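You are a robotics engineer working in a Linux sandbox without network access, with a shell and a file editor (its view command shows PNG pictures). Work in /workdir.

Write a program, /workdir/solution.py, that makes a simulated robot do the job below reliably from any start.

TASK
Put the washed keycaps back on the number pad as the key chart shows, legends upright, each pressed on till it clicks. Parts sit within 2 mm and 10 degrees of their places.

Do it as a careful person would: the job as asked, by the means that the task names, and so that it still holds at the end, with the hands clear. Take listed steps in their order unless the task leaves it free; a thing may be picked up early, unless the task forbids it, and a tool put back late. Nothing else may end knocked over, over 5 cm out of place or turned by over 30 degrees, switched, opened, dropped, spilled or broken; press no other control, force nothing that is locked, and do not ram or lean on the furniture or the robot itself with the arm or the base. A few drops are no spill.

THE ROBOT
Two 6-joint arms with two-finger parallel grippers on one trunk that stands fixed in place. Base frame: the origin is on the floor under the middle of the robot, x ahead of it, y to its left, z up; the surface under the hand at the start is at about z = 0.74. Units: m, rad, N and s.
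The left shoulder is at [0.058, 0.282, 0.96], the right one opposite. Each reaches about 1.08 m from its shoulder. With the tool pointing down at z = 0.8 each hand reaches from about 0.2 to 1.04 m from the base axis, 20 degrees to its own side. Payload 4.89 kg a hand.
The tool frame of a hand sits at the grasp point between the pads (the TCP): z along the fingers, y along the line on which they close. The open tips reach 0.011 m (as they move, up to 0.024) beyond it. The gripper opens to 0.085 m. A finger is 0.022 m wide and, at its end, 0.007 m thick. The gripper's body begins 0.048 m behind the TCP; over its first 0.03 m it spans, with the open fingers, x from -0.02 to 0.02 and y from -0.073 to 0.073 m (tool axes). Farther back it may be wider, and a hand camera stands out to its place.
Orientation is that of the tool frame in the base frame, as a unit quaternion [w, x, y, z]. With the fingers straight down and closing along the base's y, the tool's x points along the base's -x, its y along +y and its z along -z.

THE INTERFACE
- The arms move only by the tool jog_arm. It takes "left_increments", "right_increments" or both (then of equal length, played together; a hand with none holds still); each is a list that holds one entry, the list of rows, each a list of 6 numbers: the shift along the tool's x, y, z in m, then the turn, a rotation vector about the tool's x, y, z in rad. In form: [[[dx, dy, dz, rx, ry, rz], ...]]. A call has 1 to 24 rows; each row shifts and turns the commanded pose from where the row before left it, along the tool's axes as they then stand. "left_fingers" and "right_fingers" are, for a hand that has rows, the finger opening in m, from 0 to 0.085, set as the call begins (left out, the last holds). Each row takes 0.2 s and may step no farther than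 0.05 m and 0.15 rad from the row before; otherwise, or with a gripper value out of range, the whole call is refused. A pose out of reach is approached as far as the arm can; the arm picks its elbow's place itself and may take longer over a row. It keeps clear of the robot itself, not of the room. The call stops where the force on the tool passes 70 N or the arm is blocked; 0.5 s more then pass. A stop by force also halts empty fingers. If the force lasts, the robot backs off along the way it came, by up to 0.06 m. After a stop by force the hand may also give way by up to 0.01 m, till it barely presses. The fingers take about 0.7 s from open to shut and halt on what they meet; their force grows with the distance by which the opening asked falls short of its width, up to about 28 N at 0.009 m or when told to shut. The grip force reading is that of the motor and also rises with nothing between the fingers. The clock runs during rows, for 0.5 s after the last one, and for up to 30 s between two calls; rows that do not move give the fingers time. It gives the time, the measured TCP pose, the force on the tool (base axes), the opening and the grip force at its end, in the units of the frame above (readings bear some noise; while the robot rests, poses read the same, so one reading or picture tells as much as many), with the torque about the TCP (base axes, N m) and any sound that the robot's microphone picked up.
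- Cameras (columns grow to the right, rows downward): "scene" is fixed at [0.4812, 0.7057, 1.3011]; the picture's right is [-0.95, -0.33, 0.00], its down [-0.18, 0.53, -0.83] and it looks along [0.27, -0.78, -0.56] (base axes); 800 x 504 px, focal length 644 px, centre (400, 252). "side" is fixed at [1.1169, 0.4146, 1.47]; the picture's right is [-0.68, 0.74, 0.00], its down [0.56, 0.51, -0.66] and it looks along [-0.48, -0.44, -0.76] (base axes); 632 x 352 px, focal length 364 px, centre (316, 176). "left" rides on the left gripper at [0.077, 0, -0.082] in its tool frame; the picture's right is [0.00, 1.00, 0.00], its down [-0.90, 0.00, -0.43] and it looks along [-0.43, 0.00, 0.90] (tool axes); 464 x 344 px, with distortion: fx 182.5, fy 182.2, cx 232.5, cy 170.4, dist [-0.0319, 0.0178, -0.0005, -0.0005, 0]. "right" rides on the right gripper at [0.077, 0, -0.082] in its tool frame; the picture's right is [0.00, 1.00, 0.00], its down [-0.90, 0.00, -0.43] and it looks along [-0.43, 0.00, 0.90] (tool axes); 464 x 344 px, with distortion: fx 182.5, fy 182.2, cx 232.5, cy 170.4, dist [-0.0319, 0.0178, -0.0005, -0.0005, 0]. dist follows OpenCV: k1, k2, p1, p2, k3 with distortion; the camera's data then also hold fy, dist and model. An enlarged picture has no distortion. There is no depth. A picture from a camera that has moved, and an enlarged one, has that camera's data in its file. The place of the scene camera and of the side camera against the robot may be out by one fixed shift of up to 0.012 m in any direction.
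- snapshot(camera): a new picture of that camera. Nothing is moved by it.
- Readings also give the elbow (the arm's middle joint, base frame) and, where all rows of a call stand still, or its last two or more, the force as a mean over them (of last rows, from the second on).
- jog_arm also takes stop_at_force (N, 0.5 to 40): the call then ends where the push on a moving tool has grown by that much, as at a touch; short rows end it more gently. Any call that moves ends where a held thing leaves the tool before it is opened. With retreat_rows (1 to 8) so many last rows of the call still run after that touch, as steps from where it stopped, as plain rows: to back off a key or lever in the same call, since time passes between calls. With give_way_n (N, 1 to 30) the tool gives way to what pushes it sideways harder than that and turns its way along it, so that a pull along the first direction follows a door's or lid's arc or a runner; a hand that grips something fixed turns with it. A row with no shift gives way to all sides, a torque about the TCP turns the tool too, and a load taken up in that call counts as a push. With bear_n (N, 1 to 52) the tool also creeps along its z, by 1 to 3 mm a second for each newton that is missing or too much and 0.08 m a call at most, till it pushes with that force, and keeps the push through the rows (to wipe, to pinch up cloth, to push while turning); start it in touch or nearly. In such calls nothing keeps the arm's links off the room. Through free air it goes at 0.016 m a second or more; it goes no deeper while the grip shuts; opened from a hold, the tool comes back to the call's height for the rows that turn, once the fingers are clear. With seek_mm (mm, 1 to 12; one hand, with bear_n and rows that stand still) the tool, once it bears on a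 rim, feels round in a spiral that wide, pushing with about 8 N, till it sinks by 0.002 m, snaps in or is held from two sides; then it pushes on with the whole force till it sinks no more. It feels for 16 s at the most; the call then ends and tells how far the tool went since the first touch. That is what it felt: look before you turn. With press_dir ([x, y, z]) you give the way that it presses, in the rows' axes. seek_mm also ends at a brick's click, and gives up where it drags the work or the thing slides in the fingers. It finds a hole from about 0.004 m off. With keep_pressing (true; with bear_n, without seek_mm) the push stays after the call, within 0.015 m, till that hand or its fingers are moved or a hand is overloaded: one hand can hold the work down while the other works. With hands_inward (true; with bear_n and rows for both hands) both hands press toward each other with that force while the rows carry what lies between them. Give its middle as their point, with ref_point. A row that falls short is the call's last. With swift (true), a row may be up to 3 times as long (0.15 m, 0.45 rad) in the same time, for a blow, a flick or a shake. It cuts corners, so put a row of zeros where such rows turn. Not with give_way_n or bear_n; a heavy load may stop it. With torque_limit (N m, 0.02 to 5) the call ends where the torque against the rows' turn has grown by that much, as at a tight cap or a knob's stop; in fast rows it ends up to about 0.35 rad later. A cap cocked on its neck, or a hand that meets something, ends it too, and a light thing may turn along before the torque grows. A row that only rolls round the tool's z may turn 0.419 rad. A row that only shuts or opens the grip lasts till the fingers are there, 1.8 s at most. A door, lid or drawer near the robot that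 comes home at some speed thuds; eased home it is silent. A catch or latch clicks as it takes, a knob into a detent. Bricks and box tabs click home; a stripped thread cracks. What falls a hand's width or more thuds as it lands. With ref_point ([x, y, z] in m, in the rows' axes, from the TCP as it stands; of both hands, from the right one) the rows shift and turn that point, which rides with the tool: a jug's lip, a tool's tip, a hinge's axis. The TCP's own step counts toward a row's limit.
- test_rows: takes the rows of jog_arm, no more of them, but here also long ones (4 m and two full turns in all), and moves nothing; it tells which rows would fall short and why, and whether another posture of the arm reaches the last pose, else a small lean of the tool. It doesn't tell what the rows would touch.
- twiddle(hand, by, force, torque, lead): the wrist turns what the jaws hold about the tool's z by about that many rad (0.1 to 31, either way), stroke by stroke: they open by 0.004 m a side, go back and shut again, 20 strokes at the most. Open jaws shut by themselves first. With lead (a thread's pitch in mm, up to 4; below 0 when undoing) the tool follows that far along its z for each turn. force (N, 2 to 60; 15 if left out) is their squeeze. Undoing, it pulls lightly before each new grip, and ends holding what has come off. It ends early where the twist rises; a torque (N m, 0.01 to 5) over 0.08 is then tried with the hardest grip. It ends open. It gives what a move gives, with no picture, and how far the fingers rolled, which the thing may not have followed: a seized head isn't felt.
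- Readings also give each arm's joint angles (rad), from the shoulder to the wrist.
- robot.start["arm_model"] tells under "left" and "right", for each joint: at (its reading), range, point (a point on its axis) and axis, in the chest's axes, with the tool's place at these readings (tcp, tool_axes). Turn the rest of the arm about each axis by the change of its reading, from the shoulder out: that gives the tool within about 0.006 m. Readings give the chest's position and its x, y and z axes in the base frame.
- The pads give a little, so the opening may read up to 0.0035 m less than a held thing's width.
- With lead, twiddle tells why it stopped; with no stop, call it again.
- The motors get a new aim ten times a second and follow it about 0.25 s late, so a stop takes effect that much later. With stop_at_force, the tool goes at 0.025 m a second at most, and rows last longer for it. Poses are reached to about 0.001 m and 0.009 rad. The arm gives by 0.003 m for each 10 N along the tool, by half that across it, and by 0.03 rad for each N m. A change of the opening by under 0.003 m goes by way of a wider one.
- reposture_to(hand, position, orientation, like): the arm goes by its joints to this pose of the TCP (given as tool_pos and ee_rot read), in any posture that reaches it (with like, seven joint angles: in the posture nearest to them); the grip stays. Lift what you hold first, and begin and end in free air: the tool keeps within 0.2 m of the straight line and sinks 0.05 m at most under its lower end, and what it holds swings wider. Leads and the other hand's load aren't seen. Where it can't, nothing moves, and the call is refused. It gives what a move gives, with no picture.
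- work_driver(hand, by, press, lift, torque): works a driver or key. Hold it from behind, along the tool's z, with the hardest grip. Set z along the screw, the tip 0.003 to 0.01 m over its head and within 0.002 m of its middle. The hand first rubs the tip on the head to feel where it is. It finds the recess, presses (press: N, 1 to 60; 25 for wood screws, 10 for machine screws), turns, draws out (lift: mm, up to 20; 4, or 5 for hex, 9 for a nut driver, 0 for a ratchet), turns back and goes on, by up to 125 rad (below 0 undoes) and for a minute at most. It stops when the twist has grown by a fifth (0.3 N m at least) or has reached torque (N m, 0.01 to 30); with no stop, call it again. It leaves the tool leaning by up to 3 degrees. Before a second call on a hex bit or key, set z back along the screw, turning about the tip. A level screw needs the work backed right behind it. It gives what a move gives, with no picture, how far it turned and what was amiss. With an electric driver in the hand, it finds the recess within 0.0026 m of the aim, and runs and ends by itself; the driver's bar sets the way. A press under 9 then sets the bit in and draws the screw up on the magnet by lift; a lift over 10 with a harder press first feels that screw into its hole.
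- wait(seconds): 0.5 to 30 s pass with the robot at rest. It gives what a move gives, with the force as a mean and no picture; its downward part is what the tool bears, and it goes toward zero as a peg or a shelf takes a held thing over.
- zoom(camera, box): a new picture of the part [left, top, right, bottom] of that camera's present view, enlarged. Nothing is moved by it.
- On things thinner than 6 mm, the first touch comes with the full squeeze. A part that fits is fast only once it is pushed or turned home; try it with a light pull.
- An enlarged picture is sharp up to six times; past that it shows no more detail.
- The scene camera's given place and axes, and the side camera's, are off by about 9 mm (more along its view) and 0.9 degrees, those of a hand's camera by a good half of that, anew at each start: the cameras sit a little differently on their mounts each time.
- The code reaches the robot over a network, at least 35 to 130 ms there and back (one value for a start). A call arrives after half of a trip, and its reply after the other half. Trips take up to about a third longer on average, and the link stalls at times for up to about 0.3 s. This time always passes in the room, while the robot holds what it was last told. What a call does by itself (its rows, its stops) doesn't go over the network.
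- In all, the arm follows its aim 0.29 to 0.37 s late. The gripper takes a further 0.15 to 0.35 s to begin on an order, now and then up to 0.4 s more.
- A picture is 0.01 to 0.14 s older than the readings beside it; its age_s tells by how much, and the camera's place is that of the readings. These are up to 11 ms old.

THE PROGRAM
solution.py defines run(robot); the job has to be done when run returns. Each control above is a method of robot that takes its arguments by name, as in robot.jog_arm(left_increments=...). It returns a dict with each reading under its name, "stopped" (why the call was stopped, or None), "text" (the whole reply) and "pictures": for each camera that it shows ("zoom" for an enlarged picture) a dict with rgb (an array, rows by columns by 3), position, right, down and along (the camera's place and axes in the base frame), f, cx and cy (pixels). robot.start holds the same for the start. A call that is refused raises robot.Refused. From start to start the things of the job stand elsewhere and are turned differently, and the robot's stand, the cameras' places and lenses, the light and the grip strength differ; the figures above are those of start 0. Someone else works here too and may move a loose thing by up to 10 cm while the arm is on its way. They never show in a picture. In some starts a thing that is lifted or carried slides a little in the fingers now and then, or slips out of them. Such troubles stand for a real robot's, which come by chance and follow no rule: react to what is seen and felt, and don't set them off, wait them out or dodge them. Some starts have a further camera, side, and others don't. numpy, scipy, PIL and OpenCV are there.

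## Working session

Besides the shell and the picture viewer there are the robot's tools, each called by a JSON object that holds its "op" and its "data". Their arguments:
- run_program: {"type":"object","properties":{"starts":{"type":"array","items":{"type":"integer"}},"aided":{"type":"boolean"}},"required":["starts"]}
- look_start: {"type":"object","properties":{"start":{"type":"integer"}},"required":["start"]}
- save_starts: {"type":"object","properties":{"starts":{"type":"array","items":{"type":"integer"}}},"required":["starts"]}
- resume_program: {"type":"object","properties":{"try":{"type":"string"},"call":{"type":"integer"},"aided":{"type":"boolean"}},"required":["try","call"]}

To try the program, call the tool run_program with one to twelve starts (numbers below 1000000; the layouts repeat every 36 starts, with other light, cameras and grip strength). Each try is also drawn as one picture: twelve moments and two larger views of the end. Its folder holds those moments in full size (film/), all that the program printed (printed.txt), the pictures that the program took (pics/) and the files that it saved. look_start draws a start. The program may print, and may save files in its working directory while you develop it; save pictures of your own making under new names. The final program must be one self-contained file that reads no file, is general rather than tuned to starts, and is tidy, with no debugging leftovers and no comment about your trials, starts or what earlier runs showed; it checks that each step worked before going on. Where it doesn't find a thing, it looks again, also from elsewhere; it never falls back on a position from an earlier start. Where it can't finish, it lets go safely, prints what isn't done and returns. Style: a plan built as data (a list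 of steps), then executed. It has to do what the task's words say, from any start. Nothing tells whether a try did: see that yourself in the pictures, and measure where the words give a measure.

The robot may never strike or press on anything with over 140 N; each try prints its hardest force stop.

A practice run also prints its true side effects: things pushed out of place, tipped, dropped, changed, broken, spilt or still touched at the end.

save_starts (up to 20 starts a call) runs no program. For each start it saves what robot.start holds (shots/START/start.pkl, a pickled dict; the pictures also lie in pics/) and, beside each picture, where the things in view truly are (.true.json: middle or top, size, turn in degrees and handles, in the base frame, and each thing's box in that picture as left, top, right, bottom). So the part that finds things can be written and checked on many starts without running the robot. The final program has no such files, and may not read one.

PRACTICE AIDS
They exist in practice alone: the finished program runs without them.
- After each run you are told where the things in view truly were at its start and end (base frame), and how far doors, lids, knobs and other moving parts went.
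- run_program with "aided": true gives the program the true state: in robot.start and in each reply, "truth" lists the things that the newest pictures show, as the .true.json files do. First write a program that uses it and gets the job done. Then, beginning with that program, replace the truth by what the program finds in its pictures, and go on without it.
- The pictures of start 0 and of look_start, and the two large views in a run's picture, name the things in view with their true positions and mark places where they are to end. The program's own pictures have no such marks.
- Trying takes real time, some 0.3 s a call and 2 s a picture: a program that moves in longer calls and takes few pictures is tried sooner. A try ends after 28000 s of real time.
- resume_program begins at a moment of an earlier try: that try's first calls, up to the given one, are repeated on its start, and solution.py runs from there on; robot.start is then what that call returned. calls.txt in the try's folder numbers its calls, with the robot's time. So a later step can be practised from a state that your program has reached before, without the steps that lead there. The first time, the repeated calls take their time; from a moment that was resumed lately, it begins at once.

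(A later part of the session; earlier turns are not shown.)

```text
   134 grasp left cost 0.0 tilt 0.00 w 0.0160 held [ 0.1 -0.  -4.8] - at [ 0.66  -0.036  0.746] lean 0 | true-est [-0.4  0.3  0.3] yaw 1 tilt 0
   149 grasp right cost 0.2 tilt -0.06 w 0.0155 held [ 0.4 -0.  -5.3] 7 at [ 0.869 -0.063  0.746] lean 0 | true-est [0.7 0.3 0.3] yaw 0 tilt 0
   163 grasp right cost 0.0 tilt 0.00 w 0.0157 held [ 0.7 -0.  -4.5] 8 at [ 0.779 -0.093  0.746] lean 0 | true-est [-0.3  0.   0.3] yaw -0 tilt 0
   177 grasp right cost 0.4 tilt -0.18 w 0.0156 held [-1.   0.  -3.5] 9 at [ 0.935 -0.055  0.746] lean 0 | true-est [0.8 0.2 0.3] yaw -1 tilt 1
   192 right_way_up 2 views, turned -0, [(-90, -0.59), (0, -0.06), (90, 0.54), (180, 0.02)]
   196 grasp left cost 0.0 tilt -0.00 w 0.0344 held [-0.1 -0.  -4.6] + at [0.748 0.119 0.746] lean 0 | true-est [-0.3  0.5  0.3] yaw 1 tilt 0
   211 grasp left cost 0.0 tilt -0.01 w 0.0151 held [ 1.1 -0.  -3.4] 4 at [ 0.715 -0.205  0.746] lean 0 | true-est [0.4 0.4 0.3] yaw -0 tilt 1
   225 grasp left cost 0.0 tilt -0.00 w 0.0158 held [-0.2 -0.  -4.9] 5 at [0.669 0.23  0.746] lean 0 | true-est [ 0.1 -0.3  0.3] yaw 0 tilt 0
   241 grasp left cost 0.0 tilt -0.00 w 0.0159 held [ 1.3  0.  -5.8] 6 at [0.905 0.176 0.746] lean 0 | true-est [-0.4  0.2  0.3] yaw 0 tilt 0
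   255 grasp left cost 0.0 tilt 0.00 w 0.0156 held [ 0.1  0.  -4.4] 1 at [0.669 0.146 0.746] lean 0 | true-est [-0.7  0.   0.3] yaw 0 tilt 1
   271 grasp right cost 0.1 tilt -0.00 w 0.0156 held [-0.7 -0.  -3.9] 2 at [ 0.868 -0.13   0.746] lean 0 | true-est [ 0.4 -0.4  0.3] yaw -1 tilt 0
   287 grasp left cost 0.8 tilt -0.12 w 0.0157 held [-0.7 -0.  -3. ] 3 at [0.854 0.271 0.746] lean 0 | true-est [0.  0.6 0.3] yaw -0 tilt 0
   293 find_legend put_on_stem/sits_on_stem 3 0.99 shift [-1.4 -0.4  0.2] yaw -1 w 0.0218 true-est [-0.1  0.4  1.3] yaw -0 tilt 0
   301 grasp left cost 0.0 tilt 0.00 w 0.0346 held [ 0.7  0.  -5. ] Enter at [0.776 0.201 0.746] lean 0 | true-est [ 0.5 -0.1  0.3] yaw -0 tilt 0
   316 right_way_up 2 views, turned 0, [(-90, -0.07), (0, -0.21), (90, -0.03), (180, 0.09)]
   320 grasp right cost 0.0 tilt -0.00 w 0.0348 held [ 0.   0.  -4.5] 0 at [ 0.676 -0.111  0.746] lean 0 | true-est [0.7 0.3 0.3] yaw 0 tilt 0
   335 grasp left cost 1.0 tilt -0.24 w 0.0157 held [-1.7  0.  -2.8] Del at [0.813 0.284 0.746] lean 0
All keycaps are clicked on.
real 744 cpu 24

start 5: the program crashed; ended at 611 s after 332 calls; force stops 0; side effects: none; picture: runs/015_start5/film.png
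truly, at the start (base frame, m): num lock keycap middle [0.857, -0.25, 0.746], turned 76.0 degrees; divide keycap middle [0.923, 0.099, 0.746], turned -69.0 degrees; times keycap middle [0.819, 0.152, 0.746], turned 117.0 degrees; minus keycap middle [0.69, 0.001, 0.746], turned -86.0 degrees; one keycap middle [0.872, -0.053, 0.746], turned 47.0 degrees; two keycap middle [0.79, -0.126, 0.746], turned -102.0 degrees; three keycap middle [0.633, 0.204, 0.746], turned -25.0 degrees; four keycap middle [0.969, 0.19, 0.746], turned -30.0 degrees; five keycap middle [0.911, -0.234, 0.746], turned -35.0 degrees; six keycap middle [0.682, 0.199, 0.746], turned 5.0 degrees; seven keycap middle [0.871, 0.148, 0.746], turned 150.0 degrees; eight keycap middle [0.794, -0.041, 0.746], turned 105.0 degrees; nine keycap middle [0.667, -0.09, 0.746], turned 41.0 degrees; plus keycap middle [0.745, -0.052, 0.746], turned 52.0 degrees; enter keycap middle [0.837, 0.244, 0.746], turned -49.0 degrees; zero keycap middle [0.651, 0.047, 0.746], turned -171.0 degrees
truly, at the end (base frame, m): num lock keycap middle [0.858, 0.069, 0.771], turned -90.0 degrees; divide keycap middle [0.858, 0.05, 0.771], turned -90.0 degrees; times keycap middle [0.858, 0.03, 0.771], turned -90.0 degrees; minus keycap middle [0.858, 0.011, 0.771], turned -90.0 degrees; one keycap middle [0.801, 0.069, 0.771], turned -90.0 degrees; two keycap middle [0.801, 0.05, 0.771], turned -90.0 degrees; three keycap middle [0.699, 0.142, 0.746], turned -61.0 degrees; four keycap middle [0.82, 0.069, 0.771], turned -88.0 degrees; five keycap middle [0.82, 0.05, 0.771], turned -90.0 degrees; six keycap middle [0.82, 0.03, 0.771], turned -91.0 degrees; seven keycap middle [0.839, 0.069, 0.771], turned -90.0 degrees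; eight keycap middle [0.839, 0.05, 0.771], turned -90.0 degrees; nine keycap middle [0.839, 0.03, 0.771], turned -90.0 degrees; plus keycap middle [0.83, 0.011, 0.771], turned -90.0 degrees; enter keycap middle [0.837, 0.244, 0.746], turned -49.0 degrees; zero keycap middle [0.651, 0.047, 0.746], turned -171.0 degrees
 -0 tilt 1
   >> call 308 554.9 stopped in row 8 (right hand): the held thing left the tool; the commanded pose is now the measured one [0.6727 0.1681 0.8249]
put_on_stem 3 did not work: stopped in row 8 (right hand): the held thing left the tool; the commanded pose is now the measured one
   311 find_legend recover/sits_on_stem 3 0.38 shift [ 3.5  3.3 -0.2] yaw -3 w 0.0402 true-est [-103.9  111.5  -23.3] yaw -136 tilt 97
   315 scan unread [[0.698, 0.142, 0.746]]
   325 find_legend new/examine 3 0.53 shift [-5.9  7.9  0. ] yaw -148 w 0.0401 true-est [-1.2 -0.5  1.7] yaw 134 tilt 97
   325 fit_outline miss 0.23 3 views None at [0.697 0.142 0.748] lean 97 | true-est [-0.2 -0.4 -0.5] yaw 91 tilt 97
   325 fit_outline miss 0.23 3 views None at [0.697 0.142 0.748] lean 97 | true-est [-0.2 -0.4 -0.5] yaw 1 tilt 97
   325 fit_outline miss 0.24 3 views None at [0.697 0.142 0.748] lean 97 | true-est [-0.2 -0.3 -0.5] yaw 91 tilt 97
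   325 fit_outline miss 0.24 3 views None at [0.697 0.142 0.748] lean 97 | true-est [-0.2 -0.3 -0.5] yaw 1 tilt 97
   325 fit_outline miss 0.34 3 views None at [0.697 0.142 0.748] lean 97 | true-est [-0.3 -0.3 -0.5] yaw 91 tilt 97
   325 fit_outline miss 0.34 3 views None at [0.697 0.142 0.748] lean 97 | true-est [-0.3 -0.3 -0.5] yaw 1 tilt 97
   325 examine None at [0.697 0.142 0.748] lean 97 | true-est [-0.2 -0.4 -0.5] yaw 1 tilt 97
   328 grasp left cost 2.7 tilt 0.77 w 0.0176 held [-6.3 -0.  -2.6] None at [0.698 0.143 0.748] lean 97 | true-est [0.4 0.3 0.5] yaw -12 tilt 98
real 691 cpu 25
Traceback (most recent call last):
  File "solution.py", line 1297, in run
    try: _run(SPY)
         ~~~~^^^^^
  File "solution.py", line 1256, in run
    getattr(job, action)(*arguments)
    ~~~~~~~~~~~~~~~~~~~~^^^^^^^^^^^^
  File "solution.py", line 1335, in make_ready
    return _ready(job, name)
  File "solution.py", line 1158, in make_ready
    self.shift(cap, name)
    ~~~~~~~~~~^^^^^^^^^^^
  File "solution.py", line 1074, in shift
    self.release(goal, np.inf if cap.rough else 0.006)
    ~~~~~~~~~~~~^^^^^^^^^^^^^^^^^^^^^^^^^^^^^^^^^^^^^^
  File "solution.py", line 1310, in new
    r = old(*a, **k); text = after(r, *a)
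                             ~~~~~^^^^^^^
TypeError: <lambda>() takes 3 positional arguments but 4 were given

start 6: the program crashed; ended at 481 s after 287 calls; force stops 0; side effects: none; picture: runs/015_start6/film.png
truly, at the start (base frame, m): num lock keycap middle [0.853, 0.18, 0.746], turned -54.0 degrees; divide keycap middle [0.921, 0.113, 0.746], turned 153.0 degrees; times keycap middle [0.643, -0.134, 0.746], turned -30.0 degrees; minus keycap middle [0.641, 0.087, 0.746], turned -75.0 degrees; one keycap middle [0.713, -0.005, 0.746], turned -153.0 degrees; two keycap middle [0.759, -0.096, 0.746], turned 163.0 degrees; three keycap middle [0.738, 0.048, 0.746], turned 149.0 degrees; four keycap middle [0.703, 0.239, 0.746], turned -113.0 degrees; five keycap middle [0.861, -0.096, 0.746], turned 103.0 degrees; six keycap middle [0.67, 0.007, 0.746], turned 134.0 degrees; seven keycap middle [0.712, -0.216, 0.746], turned -91.0 degrees; eight keycap middle [0.718, -0.066, 0.746], turned 161.0 degrees; nine keycap middle [0.768, 0.123, 0.746], turned -89.0 degrees; plus keycap middle [0.813, -0.103, 0.746], turned -135.0 degrees; enter keycap middle [0.652, 0.153, 0.746], turned 157.0 degrees; zero keycap middle [0.913, -0.109, 0.746], turned -147.0 degrees
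truly, at the end (base frame, m): num lock keycap middle [0.858, 0.069, 0.771], turned -90.0 degrees; divide keycap middle [0.858, 0.05, 0.771], turned -91.0 degrees; times keycap middle [0.858, 0.031, 0.771], turned -92.0 degrees; minus keycap middle [0.858, 0.012, 0.771], turned -90.0 degrees; one keycap middle [0.801, 0.069, 0.771], turned -89.0 degrees; two keycap middle [0.801, 0.05, 0.771], turned -92.0 degrees; three keycap middle [0.715, 0.053, 0.746], turned -151.0 degrees; four keycap middle [0.82, 0.069, 0.771], turned -90.0 degrees; five keycap middle [0.82, 0.05, 0.771], turned -90.0 degrees; six keycap middle [0.82, 0.031, 0.771], turned -90.0 degrees; seven keycap middle [0.839, 0.069, 0.771], turned -90.0 degrees; eight keycap middle [0.839, 0.05, 0.771], turned -91.0 degrees; nine keycap middle [0.839, 0.031, 0.771], turned -90.0 degrees; plus keycap middle [0.83, 0.011, 0.771], turned -90.0 degrees; enter keycap middle [0.652, 0.153, 0.746], turned 157.0 degrees; zero keycap middle [0.913, -0.109, 0.746], turned -147.0 degrees
ost 0.1 tilt -0.06 w 0.0154 held [-0.2  0.  -3.8] 7 at [ 0.712 -0.216  0.746] lean 0 | true-est [ 0.2  0.4 -0.3] yaw 1 tilt 1
   162 grasp left cost 0.0 tilt -0.00 w 0.0154 held [-0.  -0.  -5.2] 8 at [ 0.718 -0.065  0.746] lean 0 | true-est [-0.3 -0.  -0.3] yaw -0 tilt 1
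   176 grasp left cost 0.0 tilt 0.00 w 0.0151 held [ 0.8 -0.  -4.3] 9 at [0.768 0.123 0.746] lean 0 | true-est [-0.3  0.  -0.3] yaw -0 tilt 1
   191 right_way_up 2 views, turned -0, [(180, 0.02), (-90, -0.59), (90, 0.58), (0, -0.05)]
   195 grasp right cost 0.0 tilt 0.00 w 0.0340 held [ 0.4 -0.  -3.9] + at [ 0.813 -0.103  0.746] lean 0 | true-est [ 0.6 -0.1 -0.3] yaw -0 tilt 0
   210 grasp left cost 0.1 tilt 0.00 w 0.0153 held [ 0.6 -0.  -4. ] 4 at [0.703 0.239 0.746] lean 0 | true-est [ 0.4  0.1 -0.3] yaw -0 tilt 1
   225 grasp right cost 0.1 tilt -0.00 w 0.0153 held [ 0.7  0.  -4.4] 5 at [ 0.861 -0.096  0.746] lean 0 | true-est [ 0.2 -0.1 -0.3] yaw -1 tilt 1
   240 grasp right cost 0.0 tilt -0.00 w 0.0152 held [-0.5  0.  -4.5] 6 at [0.67  0.007 0.746] lean 0 | true-est [ 0.4  0.1 -0.3] yaw 0 tilt 1
   255 grasp right cost 0.0 tilt -0.00 w 0.0157 held [ 0.4  0.  -5.6] 1 at [ 0.713 -0.005  0.746] lean 0 | true-est [-0.3 -0.1 -0.3] yaw -0 tilt 0
   269 grasp right cost 0.0 tilt -0.00 w 0.0153 held [ 0.2  0.  -4.3] 2 at [ 0.759 -0.096  0.746] lean 0 | true-est [-0.8  0.2 -0.3] yaw 0 tilt 1
   283 grasp right cost 3.1 tilt -0.13 w 0.0149 held [-5.7 -0.  -1.2] 3 at [0.738 0.049 0.746] lean 0 | true-est [-0.1 -0.  -0.3] yaw -1 tilt 1
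real 578 cpu 20
Traceback (most recent call last):
  File "solution.py", line 1297, in run
    try: _run(SPY)
         ~~~~^^^^^
  File "solution.py", line 1256, in run
    getattr(job, action)(*arguments)
    ~~~~~~~~~~~~~~~~~~~~^^^^^^^^^^^^
  File "solution.py", line 1335, in make_ready
    return _ready(job, name)
  File "solution.py", line 1158, in make_ready
    self.shift(cap, name)
    ~~~~~~~~~~^^^^^^^^^^^
  File "solution.py", line 1074, in shift
    self.release(goal, np.inf if cap.rough else 0.006)
    ~~~~~~~~~~~~^^^^^^^^^^^^^^^^^^^^^^^^^^^^^^^^^^^^^^
  File "solution.py", line 1310, in new
    r = old(*a, **k); text = after(r, *a)
                             ~~~~~^^^^^^^
TypeError: <lambda>() takes 3 positional arguments but 4 were given

start 7: the program crashed; ended at 115 s after 83 calls; force stops 0; side effects: none; picture: runs/015_start7/film.png
truly, at the start (base frame, m): num lock keycap middle [0.805, -0.199, 0.746], turned 61.0 degrees; divide keycap middle [0.989, 0.081, 0.746], turned 12.0 degrees; times keycap middle [0.936, -0.178, 0.746], turned -131.0 degrees; minus keycap middle [0.728, 0.022, 0.746], turned -98.0 degrees; one keycap middle [0.75, 0.071, 0.746], turned 173.0 degrees; two keycap middle [0.783, -0.067, 0.746], turned 109.0 degrees; three keycap middle [0.779, 0.232, 0.746], turned 128.0 degrees; four keycap middle [0.978, -0.018, 0.746], turned -43.0 degrees; five keycap middle [0.801, -0.109, 0.746], turned -169.0 degrees; six keycap middle [0.788, 0.081, 0.746], turned 119.0 degrees; seven keycap middle [0.89, 0.117, 0.746], turned -14.0 degrees; eight keycap middle [0.681, -0.057, 0.746], turned -3.0 degrees; nine keycap middle [0.814, 0.17, 0.746], turned -70.0 degrees; plus keycap middle [0.844, 0.245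, 0.746], turned -155.0 degrees; enter keycap middle [0.917, 0.201, 0.746], turned -177.0 degrees; zero keycap middle [0.873, -0.122, 0.746], turned -148.0 degrees
truly, at the end (base frame, m): num lock keycap middle [0.699, -0.141, 0.746], turned 90.0 degrees; divide keycap middle [0.989, 0.081, 0.746], turned 12.0 degrees; times keycap middle [0.936, -0.178, 0.746], turned -131.0 degrees; minus keycap middle [0.728, 0.022, 0.746], turned -98.0 degrees; one keycap middle [0.75, 0.071, 0.746], turned 173.0 degrees; two keycap middle [0.783, -0.067, 0.746], turned 109.0 degrees; three keycap middle [0.779, 0.232, 0.746], turned 128.0 degrees; four keycap middle [0.978, -0.018, 0.746], turned -43.0 degrees; five keycap middle [0.801, -0.109, 0.746], turned -169.0 degrees; six keycap middle [0.788, 0.081, 0.746], turned 119.0 degrees; seven keycap middle [0.89, 0.117, 0.746], turned -14.0 degrees; eight keycap middle [0.681, -0.057, 0.746], turned -3.0 degrees; nine keycap middle [0.814, 0.17, 0.746], turned -70.0 degrees; plus keycap middle [0.844, 0.245, 0.746], turned -155.0 degrees; enter keycap middle [0.917, 0.201, 0.746], turned -177.0 degrees; zero keycap middle [0.873, -0.122, 0.746], turned -148.0 degrees
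   21 fit_mount 9 views pad [0.87   0.0401 0.7401] miss 0.27
   40 fit_mount 9 views pad [0.87   0.0401 0.7401] miss 0.38
   47 scan unread [[0.947, -0.331, 0.746], [0.947, -0.299, 0.746]]
   74 survey missing []
   79 grasp right cost 0.8 tilt 0.00 w 0.0165 held [  0.2   0.  -10.6] Num at [ 0.805 -0.199  0.746] lean 0 | true-est [ 0.1  0.4 -0.1] yaw -1 tilt 1
real 156 cpu 6
Traceback (most recent call last):
  File "solution.py", line 1297, in run
    try: _run(SPY)
         ~~~~^^^^^
  File "solution.py", line 1256, in run
    getattr(job, action)(*arguments)
    ~~~~~~~~~~~~~~~~~~~~^^^^^^^^^^^^
  File "solution.py", line 1335, in make_ready
    return _ready(job, name)
  File "solution.py", line 1158, in make_ready
    self.shift(cap, name)
    ~~~~~~~~~~^^^^^^^^^^^
  File "solution.py", line 1074, in shift
    self.release(goal, np.inf if cap.rough else 0.006)
    ~~~~~~~~~~~~^^^^^^^^^^^^^^^^^^^^^^^^^^^^^^^^^^^^^^
  File "solution.py", line 1310, in new
    r = old(*a, **k); text = after(r, *a)
                             ~~~~~^^^^^^^
TypeError: <lambda>() takes 3 positional arguments but 4 were given

start 8: the program crashed; ended at 189 s after 129 calls; force stops 0; side effects: none; picture: runs/015_start8/film.png
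truly, at the start (base frame, m): num lock keycap middle [0.713, 0.041, 0.746], turned 153.0 degrees; divide keycap middle [0.674, 0.076, 0.746], turned -108.0 degrees; times keycap middle [0.967, -0.133, 0.746], turned 143.0 degrees; minus keycap middle [0.755, 0.218, 0.746], turned 42.0 degrees; one keycap middle [0.681, 0.266, 0.746], turned -5.0 degrees; two keycap middle [0.853, -0.006, 0.746], turned 159.0 degrees; three keycap middle [0.922, 0.34, 0.746], turned 60.0 degrees; four keycap middle [0.647, 0.138, 0.746], turned -68.0 degrees; five keycap middle [0.748, 0.173, 0.746], turned 62.0 degrees; six keycap middle [0.821, 0.212, 0.746], turned 84.0 degrees; seven keycap middle [0.829, -0.122, 0.746], turned 46.0 degrees; eight keycap middle [0.881, -0.127, 0.746], turned 153.0 degrees; nine keycap middle [0.633, -0.056, 0.746], turned 16.0 degrees; plus keycap middle [0.757, -0.009, 0.746], turned -26.0 degrees; enter keycap middle [0.699, 0.158, 0.746], turned 83.0 degrees; zero keycap middle [0.641, -0.104, 0.746], turned 157.0 degrees
truly, at the end (base frame, m): num lock keycap middle [0.858, 0.119, 0.771], turned -90.0 degrees; divide keycap middle [0.858, 0.1, 0.771], turned -90.0 degrees; times keycap middle [0.741, -0.089, 0.746], turned 120.0 degrees; minus keycap middle [0.755, 0.218, 0.746], turned 42.0 degrees; one keycap middle [0.681, 0.266, 0.746], turned -5.0 degrees; two keycap middle [0.853, -0.006, 0.746], turned 159.0 degrees; three keycap middle [0.922, 0.34, 0.746], turned 60.0 degrees; four keycap middle [0.647, 0.138, 0.746], turned -68.0 degrees; five keycap middle [0.748, 0.173, 0.746], turned 62.0 degrees; six keycap middle [0.821, 0.212, 0.746], turned 84.0 degrees; seven keycap middle [0.829, -0.122, 0.746], turned 46.0 degrees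; eight keycap middle [0.881, -0.127, 0.746], turned 153.0 degrees; nine keycap middle [0.633, -0.056, 0.746], turned 16.0 degrees; plus keycap middle [0.757, -0.009, 0.746], turned -26.0 degrees; enter keycap middle [0.699, 0.158, 0.746], turned 83.0 degrees; zero keycap middle [0.641, -0.104, 0.746], turned 157.0 degrees
   21 fit_mount 9 views pad [0.82   0.0899 0.7395] miss 0.30
   40 fit_mount 9 views pad [0.82   0.0899 0.7395] miss 0.37
   48 scan unread [[0.896, -0.248, 0.745], [0.896, -0.281, 0.745]]
   73 survey missing ['3']
   77 grasp left cost 0.0 tilt 0.00 w 0.0156 held [ 0.5 -0.  -3.9] Num at [0.713 0.041 0.745] lean 0 | true-est [-0.1 -0.4  0.5] yaw -1 tilt 1
   91 right_way_up 2 views, turned 180, [(180, -0.0), (-90, -0.04), (90, 0.05), (0, -0.04)]
take / did not work: the fingers did not get the cap
   99 find_legend recover/sits_on_stem / 0.09 shift [-0.4  1.5 -0. ] yaw 3 w 0.0401 true-est [-190.1  -73.4  -24.5] yaw -36 tilt 0
   106 right_way_up 2 views, turned -0, [(180, -0.0), (-90, -0.05), (90, 0.05), (0, -0.04)]
   110 grasp left cost 0.0 tilt -0.01 w 0.0155 held [-0.7 -0.  -4.7] / at [0.669 0.027 0.745] lean 0 | true-est [-0.   0.3  0.5] yaw 0 tilt 0
   125 grasp right cost 1.6 tilt -0.26 w 0.0167 held [-1.3  0.  -6.8] x at [ 0.968 -0.134  0.745] lean 0 | true-est [0.1 0.6 0.5] yaw 0 tilt 0
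real 244 cpu 9
Traceback (most recent call last):
  File "solution.py", line 1297, in run
    try: _run(SPY)
         ~~~~^^^^^
  File "solution.py", line 1256, in run
    getattr(job, action)(*arguments)
    ~~~~~~~~~~~~~~~~~~~~^^^^^^^^^^^^
  File "solution.py", line 1335, in make_ready
    return _ready(job, name)
  File "solution.py", line 1158, in make_ready
    self.shift(cap, name)
    ~~~~~~~~~~^^^^^^^^^^^
  File "solution.py", line 1074, in shift
    self.release(goal, np.inf if cap.rough else 0.006)
    ~~~~~~~~~~~~^^^^^^^^^^^^^^^^^^^^^^^^^^^^^^^^^^^^^^
  File "solution.py", line 1310, in new
    r = old(*a, **k); text = after(r, *a)
                             ~~~~~^^^^^^^
TypeError: <lambda>() takes 3 positional arguments but 4 were given

start 9: the program ran to its end; ended at 2169 s after 1126 calls; force stops 0; side effects: none; picture: runs/015_start9/film.png
truly, at the start (base frame, m): num lock keycap middle [0.684, 0.044, 0.746], turned -74.0 degrees; divide keycap middle [0.823, 0.116, 0.746], turned -108.0 degrees; times keycap middle [0.732, 0.002, 0.746], turned -138.0 degrees; minus keycap middle [0.774, 0.259, 0.746], turned 90.0 degrees; one keycap middle [0.915, 0.014, 0.746], turned 144.0 degrees; two keycap middle [0.821, -0.122, 0.746], turned 53.0 degrees; three keycap middle [0.696, 0.291, 0.746], turned 9.0 degrees; four keycap middle [0.72, 0.184, 0.746], turned 52.0 degrees; five keycap middle [0.839, -0.167, 0.746], turned 137.0 degrees; six keycap middle [0.701, 0.094, 0.746], turned -173.0 degrees; seven keycap middle [0.852, 0.211, 0.746], turned 59.0 degrees; eight keycap middle [0.892, 0.19, 0.746], turned -151.0 degrees; nine keycap middle [0.679, -0.165, 0.746], turned -112.0 degrees; plus keycap middle [0.624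, -0.079, 0.746], turned 44.0 degrees; enter keycap middle [0.665, 0.176, 0.746], turned 28.0 degrees; zero keycap middle [0.706, -0.103, 0.746], turned -2.0 degrees
truly, at the end (base frame, m): num lock keycap middle [0.858, 0.069, 0.771], turned -90.0 degrees; divide keycap middle [0.858, 0.05, 0.771], turned -90.0 degrees; times keycap middle [0.858, 0.03, 0.771], turned -90.0 degrees; minus keycap middle [0.858, 0.011, 0.771], turned -90.0 degrees; one keycap middle [0.801, 0.069, 0.771], turned -90.0 degrees; two keycap middle [0.801, 0.05, 0.771], turned -90.0 degrees; three keycap middle [0.696, 0.291, 0.746], turned 9.0 degrees; four keycap middle [0.82, 0.069, 0.771], turned -90.0 degrees; five keycap middle [0.82, 0.05, 0.771], turned -91.0 degrees; six keycap middle [0.82, 0.03, 0.771], turned -90.0 degrees; seven keycap middle [0.839, 0.069, 0.771], turned -90.0 degrees; eight keycap middle [0.839, 0.05, 0.771], turned -90.0 degrees; nine keycap middle [0.839, 0.03, 0.771], turned -90.0 degrees; plus keycap middle [0.83, 0.011, 0.771], turned -90.0 degrees; enter keycap middle [0.792, 0.011, 0.771], turned -90.0 degrees; zero keycap middle [0.782, 0.059, 0.771], turned -89.0 degrees
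 unread [[0.899, -0.39, 0.746], [0.899, -0.422, 0.746], [0.898, -0.297, 0.746], [0.898, -0.329, 0.746], [0.897, -0.483, 0.746]]
   1013 find_legend new/examine 3 0.55 shift [-7.5 -0.   0. ] yaw 177 w 0.0401 true-est [-201.7  588.4   -0.1] yaw 9 tilt 0
   1013 examine None
   1019 find_legend new/examine 3 0.55 shift [-7.1  0.4  0. ] yaw 176 w 0.0401 true-est [-202.   620.5   -0.1] yaw 9 tilt 0
   1019 examine None
   1025 find_legend new/examine 3 0.55 shift [-6.6  1.8  0. ] yaw 175 w 0.0401 true-est [-202.9  681.1   -0.1] yaw 9 tilt 0
   1025 examine None
   1031 find_legend new/examine 3 0.54 shift [-6.5  1.7  0. ] yaw 178 w 0.0401 true-est [-202.6  713.3   -0.1] yaw 9 tilt 0
   1031 examine None
   1035 find_legend new/examine 3 0.53 shift [-7.7 -0.7  0. ] yaw 177 w 0.0401 true-est [-201.4  774.    -0.1] yaw 9 tilt 0
   1035 examine None
make_ready 3 did not work: the cap was not found
   1038 find_legend recover/sits_on_stem 3 0.23 shift [-1.7  4.  -0.2] yaw -0 w 0.0401 true-est [-105.   260.5  -25.1] yaw 99 tilt 0
   1056 scan unread [[0.897, -0.298, 0.746], [0.898, -0.33, 0.746]]
   1062 find_legend new/examine 3 0.55 shift [-8.4  0.3 -0. ] yaw 175 w 0.0399 true-est [-201.2  589.    -0.1] yaw 9 tilt 0
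   1062 examine None
   1068 find_legend new/examine 3 0.54 shift [-7.6  0.3  0. ] yaw 177 w 0.0399 true-est [-201.7  620.9   -0.1] yaw 9 tilt 0
   1068 examine None
   1093 scan unread [[0.899, -0.39, 0.746], [0.899, -0.422, 0.746], [0.898, -0.297, 0.746], [0.898, -0.329, 0.746], [0.898, -0.483, 0.746]]
   1099 find_legend new/examine 3 0.56 shift [-7.9 -0.8 -0. ] yaw 178 w 0.0400 true-est [-201.7  588.    -0.1] yaw 9 tilt 0
   1099 examine None
   1105 find_legend new/examine 3 0.55 shift [-7.3  0.6  0. ] yaw 179 w 0.0400 true-est [-201.9  620.    -0.1] yaw 9 tilt 0
   1105 examine None
   1111 find_legend new/examine 3 0.54 shift [-6.6  0.5  0. ] yaw 177 w 0.0400 true-est [-203.   680.9   -0.1] yaw 9 tilt 0
   1111 examine None
   1117 find_legend new/examine 3 0.54 shift [-6.5  1.1  0. ] yaw 179 w 0.0400 true-est [-203.1  713.1   -0.1] yaw 9 tilt 0
   1117 examine None
   1121 find_legend new/examine 3 0.53 shift [-4.9 -1.7 -0. ] yaw -1 w 0.0400 true-est [-201.6  773.9   -0.1] yaw 9 tilt 0
   1121 examine None
make_ready 3 did not work: the cap was not found
   1124 find_legend recover/sits_on_stem 3 0.17 shift [-3.8  3.4 -0.1] yaw 11 w 0.0400 true-est [-105.   260.5  -25.1] yaw 99 tilt 0
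Not done, these caps are not clicked on: 3
real 2543 cpu 308

start 10: the program crashed; ended at 510 s after 293 calls; force stops 0; side effects: none; picture: runs/015_start10/film.png
truly, at the start (base frame, m): num lock keycap middle [0.722, 0.07, 0.746], turned -145.0 degrees; divide keycap middle [0.854, 0.336, 0.746], turned 174.0 degrees; times keycap middle [0.751, -0.058, 0.746], turned 49.0 degrees; minus keycap middle [0.76, 0.039, 0.746], turned -3.0 degrees; one keycap middle [0.845, 0.293, 0.746], turned 139.0 degrees; two keycap middle [0.923, -0.06, 0.746], turned 22.0 degrees; three keycap middle [0.801, 0.031, 0.746], turned 108.0 degrees; four keycap middle [0.774, 0.343, 0.746], turned -139.0 degrees; five keycap middle [0.696, 0.344, 0.746], turned -102.0 degrees; six keycap middle [0.765, 0.26, 0.746], turned 178.0 degrees; seven keycap middle [0.886, 0.287, 0.746], turned 144.0 degrees; eight keycap middle [0.808, -0.144, 0.746], turned -131.0 degrees; nine keycap middle [0.852, -0.106, 0.746], turned -140.0 degrees; plus keycap middle [0.868, -0.051, 0.746], turned 27.0 degrees; enter keycap middle [0.663, 0.262, 0.746], turned 53.0 degrees; zero keycap middle [0.666, 0.201, 0.746], turned 132.0 degrees
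truly, at the end (base frame, m): num lock keycap middle [0.858, 0.168, 0.771], turned -90.0 degrees; divide keycap middle [0.858, 0.149, 0.771], turned -83.0 degrees; times keycap middle [0.858, 0.13, 0.771], turned -90.0 degrees; minus keycap middle [0.858, 0.111, 0.771], turned -91.0 degrees; one keycap middle [0.801, 0.168, 0.771], turned -89.0 degrees; two keycap middle [0.779, -0.031, 0.746], turned 29.0 degrees; three keycap middle [0.801, 0.031, 0.746], turned 108.0 degrees; four keycap middle [0.82, 0.168, 0.771], turned -90.0 degrees; five keycap middle [0.82, 0.149, 0.771], turned -90.0 degrees; six keycap middle [0.82, 0.13, 0.771], turned -90.0 degrees; seven keycap middle [0.839, 0.168, 0.771], turned -90.0 degrees; eight keycap middle [0.839, 0.149, 0.771], turned -89.0 degrees; nine keycap middle [0.839, 0.13, 0.771], turned -87.0 degrees; plus keycap middle [0.83, 0.111, 0.771], turned -85.0 degrees; enter keycap middle [0.663, 0.262, 0.746], turned 53.0 degrees; zero keycap middle [0.666, 0.201, 0.746], turned 132.0 degrees
 0 | true-est [ 0.3 -0.5 -0.2] yaw 0 tilt 1
   197 grasp left cost 0.6 tilt -0.18 w 0.0154 held [-0.6 -0.  -3.5] 9 at [ 0.852 -0.105  0.746] lean 0 | true-est [ 0.5 -0.6 -0.2] yaw 0 tilt 0
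   203 find_legend put_on_stem/sits_on_stem 9 0.99 shift [-1.3 -0.4  0.2] yaw 2 w 0.0213 true-est [-0.  -0.5  0.8] yaw 3 tilt 0
   212 right_way_up 2 views, turned -0, [(90, 0.55), (0, -0.03), (180, 0.02), (-90, -0.58)]
   216 grasp right cost 0.3 tilt 0.12 w 0.0150 held [ 0.3 -0.  -2.6] + at [ 0.868 -0.051  0.746] lean 0 | true-est [ 0.3  0.1 -0.2] yaw 1 tilt 1
   223 find_legend put_on_stem/sits_on_stem + 0.99 shift [-0.5  0.3 -0.1] yaw 5 w 0.0208 true-est [ 0.5 -0.4  0.8] yaw 6 tilt 0
   227 find_legend inspect/sits_on_stem + 0.99 shift [ 0.3  0.2 -0.1] yaw 5 w 0.0399 true-est [ 0.5 -0.4 -0.2] yaw 5 tilt 0
   232 grasp left cost 0.1 tilt 0.00 w 0.0153 held [ 2.1  0.  -3.7] 4 at [0.775 0.343 0.746] lean 0 | true-est [ 0.3  0.3 -0.2] yaw -1 tilt 0
   246 grasp left cost 0.0 tilt 0.00 w 0.0157 held [ 0.7 -0.  -5.3] 5 at [0.696 0.346 0.746] lean 0 | true-est [ 0.5 -0.1 -0.2] yaw -1 tilt 0
   260 grasp left cost 0.0 tilt -0.00 w 0.0152 held [-0.3  0.  -4.1] 6 at [0.765 0.259 0.746] lean 0 | true-est [ 0.3  0.4 -0.2] yaw -0 tilt 0
   274 grasp left cost 0.0 tilt 0.00 w 0.0151 held [-0.1  0.  -3.6] 1 at [0.845 0.292 0.746] lean 0 | true-est [ 0.4 -0.2 -0.2] yaw -0 tilt 0
   289 grasp right cost 1.3 tilt -0.13 w 0.0165 held [-1.  -0.  -8.1] 2 at [ 0.922 -0.059  0.746] lean 0 | true-est [ 0.5  0.3 -0.2] yaw 0 tilt 0
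real 598 cpu 19
Traceback (most recent call last):
  File "solution.py", line 1297, in run
    try: _run(SPY)
         ~~~~^^^^^
  File "solution.py", line 1256, in run
    getattr(job, action)(*arguments)
    ~~~~~~~~~~~~~~~~~~~~^^^^^^^^^^^^
  File "solution.py", line 1335, in make_ready
    return _ready(job, name)
  File "solution.py", line 1158, in make_ready
    self.shift(cap, name)
    ~~~~~~~~~~^^^^^^^^^^^
  File "solution.py", line 1074, in shift
    self.release(goal, np.inf if cap.rough else 0.006)
    ~~~~~~~~~~~~^^^^^^^^^^^^^^^^^^^^^^^^^^^^^^^^^^^^^^
  File "solution.py", line 1310, in new
    r = old(*a, **k); text = after(r, *a)
                             ~~~~~^^^^^^^
TypeError: <lambda>() takes 3 positional arguments but 4 were given

start 11: the program crashed; ended at 116 s after 83 calls; force stops 0; side effects: none; picture: runs/015_start11/film.png
truly, at the start (base frame, m): num lock keycap middle [0.902, -0.113, 0.746], turned 169.0 degrees; divide keycap middle [0.818, 0.22, 0.746], turned -178.0 degrees; times keycap middle [0.845, 0.111, 0.746], turned 11.0 degrees; minus keycap middle [0.694, 0.074, 0.746], turned -147.0 degrees; one keycap middle [0.912, 0.132, 0.746], turned 24.0 degrees; two keycap middle [0.747, -0.06, 0.746], turned 70.0 degrees; three keycap middle [0.862, 0.155, 0.746], turned -30.0 degrees; four keycap middle [0.99, -0.01, 0.746], turned -100.0 degrees; five keycap middle [0.739, 0.056, 0.746], turned 82.0 degrees; six keycap middle [0.801, -0.052, 0.746], turned -20.0 degrees; seven keycap middle [0.844, -0.128, 0.746], turned -154.0 degrees; eight keycap middle [0.789, -0.188, 0.746], turned 106.0 degrees; nine keycap middle [0.922, -0.253, 0.746], turned 163.0 degrees; plus keycap middle [0.979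, 0.079, 0.746], turned 81.0 degrees; enter keycap middle [0.746, 0.153, 0.746], turned 144.0 degrees; zero keycap middle [0.684, 0.148, 0.746], turned 150.0 degrees
truly, at the end (base frame, m): num lock keycap middle [0.759, -0.01, 0.746], turned -150.0 degrees; divide keycap middle [0.818, 0.22, 0.746], turned -178.0 degrees; times keycap middle [0.845, 0.111, 0.746], turned 11.0 degrees; minus keycap middle [0.694, 0.074, 0.746], turned -147.0 degrees; one keycap middle [0.912, 0.132, 0.746], turned 24.0 degrees; two keycap middle [0.747, -0.06, 0.746], turned 70.0 degrees; three keycap middle [0.862, 0.155, 0.746], turned -30.0 degrees; four keycap middle [0.99, -0.01, 0.746], turned -100.0 degrees; five keycap middle [0.739, 0.056, 0.746], turned 82.0 degrees; six keycap middle [0.801, -0.052, 0.746], turned -20.0 degrees; seven keycap middle [0.844, -0.128, 0.746], turned -154.0 degrees; eight keycap middle [0.789, -0.188, 0.746], turned 106.0 degrees; nine keycap middle [0.922, -0.253, 0.746], turned 163.0 degrees; plus keycap middle [0.979, 0.079, 0.746], turned 81.0 degrees; enter keycap middle [0.746, 0.153, 0.746], turned 144.0 degrees; zero keycap middle [0.684, 0.148, 0.746], turned 150.0 degrees
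   21 fit_mount 9 views pad [0.8699 0.04   0.7406] miss 0.24
   40 fit_mount 9 views pad [0.8699 0.04   0.7406] miss 0.33
   47 scan unread [[0.947, -0.298, 0.747], [0.947, -0.33, 0.747]]
   74 survey missing []
   79 grasp right cost 0.8 tilt 0.00 w 0.0171 held [  0.6  -0.  -11.3] Num at [ 0.902 -0.113  0.747] lean 0 | true-est [ 0.2  0.2 -0.6] yaw 0 tilt 0
real 162 cpu 6
Traceback (most recent call last):
  File "solution.py", line 1297, in run
    try: _run(SPY)
         ~~~~^^^^^
  File "solution.py", line 1256, in run
    getattr(job, action)(*arguments)
    ~~~~~~~~~~~~~~~~~~~~^^^^^^^^^^^^
  File "solution.py", line 1335, in make_ready
    return _ready(job, name)
  File "solution.py", line 1158, in make_ready
    self.shift(cap, name)
    ~~~~~~~~~~^^^^^^^^^^^
  File "solution.py", line 1074, in shift
    self.release(goal, np.inf if cap.rough else 0.006)
    ~~~~~~~~~~~~^^^^^^^^^^^^^^^^^^^^^^^^^^^^^^^^^^^^^^
  File "solution.py", line 1310, in new
    r = old(*a, **k); text = after(r, *a)
                             ~~~~~^^^^^^^
TypeError: <lambda>() takes 3 positional arguments but 4 were given

start 12: the program ran to its end; ended at 609 s after 357 calls; force stops 0; side effects: none; picture: runs/015_start12/film.png
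truly, at the start (base frame, m): num lock keycap middle [0.91, -0.157, 0.746], turned 26.0 degrees; divide keycap middle [0.795, 0.229, 0.746], turned 96.0 degrees; times keycap middle [0.736, 0.011, 0.746], turned -11.0 degrees; minus keycap middle [0.814, 0.175, 0.746], turned 81.0 degrees; one keycap middle [0.935, 0.134, 0.746], turned 151.0 degrees; two keycap middle [0.783, -0.14, 0.746], turned 127.0 degrees; three keycap middle [0.625, -0.004, 0.746], turned -154.0 degrees; four keycap middle [0.876, 0.123, 0.746], turned 87.0 degrees; five keycap middle [0.699, -0.015, 0.746], turned -172.0 degrees; six keycap middle [0.93, 0.072, 0.746], turned -85.0 degrees; seven keycap middle [0.817, -0.075, 0.746], turned 147.0 degrees; eight keycap middle [0.775, -0.031, 0.746], turned -82.0 degrees; nine keycap middle [0.875, -0.233, 0.746], turned -44.0 degrees; plus keycap middle [0.669, 0.245, 0.746], turned -145.0 degrees; enter keycap middle [0.871, -0.068, 0.746], turned 63.0 degrees; zero keycap middle [0.719, -0.166, 0.746], turned -5.0 degrees
truly, at the end (base frame, m): num lock keycap middle [0.858, 0.069, 0.771], turned -90.0 degrees; divide keycap middle [0.858, 0.049, 0.771], turned -90.0 degrees; times keycap middle [0.858, 0.03, 0.771], turned -90.0 degrees; minus keycap middle [0.858, 0.011, 0.771], turned -90.0 degrees; one keycap middle [0.801, 0.069, 0.771], turned -90.0 degrees; two keycap middle [0.801, 0.05, 0.771], turned -90.0 degrees; three keycap middle [0.801, 0.03, 0.771], turned -91.0 degrees; four keycap middle [0.82, 0.069, 0.771], turned -90.0 degrees; five keycap middle [0.82, 0.049, 0.771], turned -91.0 degrees; six keycap middle [0.82, 0.03, 0.771], turned -90.0 degrees; seven keycap middle [0.839, 0.069, 0.771], turned -89.0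 degrees; eight keycap middle [0.839, 0.049, 0.771], turned -90.0 degrees; nine keycap middle [0.839, 0.03, 0.771], turned -90.0 degrees; plus keycap middle [0.83, 0.011, 0.771], turned -90.0 degrees; enter keycap middle [0.792, 0.011, 0.771], turned -90.0 degrees; zero keycap middle [0.782, 0.059, 0.771], turned -90.0 degrees
p left cost 0.0 tilt 0.00 w 0.0153 held [ 0.9  0.  -4.2] - at [0.814 0.175 0.746] lean 0 | true-est [ 0.1  0.3 -0.5] yaw -1 tilt 2
   153 grasp left cost 0.0 tilt 0.00 w 0.0152 held [-0.3 -0.  -3.7] 7 at [ 0.817 -0.075  0.746] lean 0 | true-est [ 0.5 -0.5 -0.5] yaw -0 tilt 1
   167 grasp left cost 0.5 tilt 0.06 w 0.0157 held [ 5.8 -0.  -4. ] 8 at [ 0.775 -0.031  0.746] lean 0 | true-est [ 0.   0.6 -0.5] yaw -1 tilt 1
   182 grasp right cost 0.2 tilt 0.00 w 0.0151 held [ 1.  -0.  -3.4] 9 at [ 0.875 -0.233  0.746] lean 0 | true-est [-0.4 -0.2 -0.5] yaw 0 tilt 1
   198 right_way_up 2 views, turned 0, [(180, 0.03), (-90, -0.61), (90, 0.6), (0, -0.06)]
   202 grasp left cost 0.0 tilt 0.00 w 0.0338 held [ 0.1 -0.  -4.9] + at [0.669 0.244 0.746] lean 0 | true-est [-0.2 -0.4 -0.5] yaw -1 tilt 0
   214 find_legend grasp/confirm 4 0.30 shift [-3.1 -3.4  0. ] yaw 1 w 0.0300 true-est [29.7 81.  -0.5] yaw -18 tilt 0
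take 4 did not work: the cap is no longer as it was seen
   217 find_legend recover/sits_on_stem 4 0.29 shift [-2.7  1.4 -0. ] yaw 15 w 0.0401 true-est [ 86.  135.4 -25.5] yaw 159 tilt 0
   224 grasp left cost 0.0 tilt 0.00 w 0.0157 held [-0.5 -0.  -5.2] 4 at [0.906 0.204 0.746] lean 0 | true-est [ 0.   0.6 -0.5] yaw -0 tilt 0
   239 grasp left cost 0.0 tilt -0.00 w 0.0154 held [ 0.3  0.  -5.2] 5 at [ 0.699 -0.015  0.746] lean 0 | true-est [ 0.   0.4 -0.5] yaw 0 tilt 1
   253 grasp left cost 0.3 tilt -0.12 w 0.0156 held [-0.6 -0.  -4.3] 6 at [0.93  0.072 0.746] lean 0 | true-est [-0.   0.3 -0.5] yaw 1 tilt 0
   267 grasp left cost 0.3 tilt -0.06 w 0.0155 held [-0.5 -0.  -4.2] 1 at [0.935 0.134 0.746] lean 0 | true-est [ 0.3  0.  -0.5] yaw 0 tilt 1
   282 grasp right cost 0.1 tilt -0.00 w 0.0155 held [ 0.5  0.  -4. ] 2 at [ 0.783 -0.14   0.746] lean 0 | true-est [-0.3 -0.7 -0.5] yaw 0 tilt 1
   297 grasp right cost 0.0 tilt 0.00 w 0.0150 held [-0.3 -0.  -3.8] 3 at [ 0.625 -0.004  0.746] lean 0 | true-est [ 0.3  0.1 -0.5] yaw -0 tilt 1
   311 grasp right cost 0.0 tilt 0.00 w 0.0156 held [ 0.2 -0.  -4.7] Enter at [ 0.871 -0.068  0.746] lean 0 | true-est [ 0.7  0.3 -0.5] yaw 1 tilt 1
   326 right_way_up 2 views, turned 0, [(90, -0.0), (180, 0.09), (-90, -0.03), (0, -0.1)]
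   330 grasp right cost 0.0 tilt -0.00 w 0.0152 held [ 0.   0.  -4.2] 0 at [ 0.719 -0.166  0.746] lean 0 | true-est [-0.1  0.1 -0.5] yaw 0 tilt 1
   345 grasp right cost 0.0 tilt -0.01 w 0.0149 held [ 0.5 -0.  -4.5] Del at [0.647 0.119 0.746] lean 0
All keycaps are clicked on.
real 710 cpu 25

start 13: the program crashed; ended at 118 s after 83 calls; force stops 0; side effects: none; picture: runs/015_start13/film.png
truly, at the start (base frame, m): num lock keycap middle [0.874, -0.139, 0.746], turned -6.0 degrees; divide keycap middle [0.917, -0.078, 0.746], turned -69.0 degrees; times keycap middle [1.044, -0.135, 0.746], turned -5.0 degrees; minus keycap middle [0.969, -0.048, 0.746], turned -2.0 degrees; one keycap middle [0.741, -0.057, 0.746], turned -48.0 degrees; two keycap middle [0.691, 0.199, 0.746], turned -37.0 degrees; three keycap middle [0.802, 0.175, 0.746], turned 179.0 degrees; four keycap middle [0.763, 0.302, 0.746], turned 172.0 degrees; five keycap middle [0.76, 0.228, 0.746], turned -171.0 degrees; six keycap middle [0.953, 0.17, 0.746], turned 97.0 degrees; seven keycap middle [0.708, -0.125, 0.746], turned 57.0 degrees; eight keycap middle [0.873, 0.172, 0.746], turned -118.0 degrees; nine keycap middle [0.83, -0.094, 0.746], turned -12.0 degrees; plus keycap middle [1.004, 0.079, 0.746], turned -59.0 degrees; enter keycap middle [0.823, -0.027, 0.746], turned 169.0 degrees; zero keycap middle [0.715, 0.238, 0.746], turned 10.0 degrees
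truly, at the end (base frame, m): num lock keycap middle [0.77, -0.011, 0.746], turned 30.0 degrees; divide keycap middle [0.917, -0.078, 0.746], turned -69.0 degrees; times keycap middle [1.044, -0.135, 0.746], turned -5.0 degrees; minus keycap middle [0.969, -0.048, 0.746], turned -2.0 degrees; one keycap middle [0.741, -0.057, 0.746], turned -48.0 degrees; two keycap middle [0.691, 0.199, 0.746], turned -37.0 degrees; three keycap middle [0.802, 0.175, 0.746], turned 179.0 degrees; four keycap middle [0.763, 0.302, 0.746], turned 172.0 degrees; five keycap middle [0.76, 0.228, 0.746], turned -171.0 degrees; six keycap middle [0.953, 0.17, 0.746], turned 97.0 degrees; seven keycap middle [0.708, -0.125, 0.746], turned 57.0 degrees; eight keycap middle [0.873, 0.172, 0.746], turned -118.0 degrees; nine keycap middle [0.83, -0.094, 0.746], turned -12.0 degrees; plus keycap middle [1.004, 0.079, 0.746], turned -59.0 degrees; enter keycap middle [0.823, -0.027, 0.746], turned 169.0 degrees; zero keycap middle [0.715, 0.238, 0.746], turned 10.0 degrees
   21 fit_mount 6 views pad [0.87   0.09   0.7401] miss 0.27
   40 fit_mount 9 views pad [0.87   0.09   0.7401] miss 0.30
   48 scan unread [[0.947, -0.248, 0.746], [0.947, -0.28, 0.746]]
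   74 survey missing []
   79 grasp right cost 0.8 tilt -0.00 w 0.0170 held [ -0.    0.  -10.9] Num at [ 0.874 -0.14   0.746] lean 0 | true-est [ 0.2  0.1 -0.1] yaw 0 tilt 0
real 168 cpu 6
Traceback (most recent call last):
  File "solution.py", line 1297, in run
    try: _run(SPY)
         ~~~~^^^^^
  File "solution.py", line 1256, in run
    getattr(job, action)(*arguments)
    ~~~~~~~~~~~~~~~~~~~~^^^^^^^^^^^^
  File "solution.py", line 1335, in make_ready
    return _ready(job, name)
  File "solution.py", line 1158, in make_ready
    self.shift(cap, name)
    ~~~~~~~~~~^^^^^^^^^^^
  File "solution.py", line 1074, in shift
    self.release(goal, np.inf if cap.rough else 0.006)
    ~~~~~~~~~~~~^^^^^^^^^^^^^^^^^^^^^^^^^^^^^^^^^^^^^^
  File "solution.py", line 1310, in new
    r = old(*a, **k); text = after(r, *a)
                             ~~~~~^^^^^^^
TypeError: <lambda>() takes 3 positional arguments but 4 were given
```

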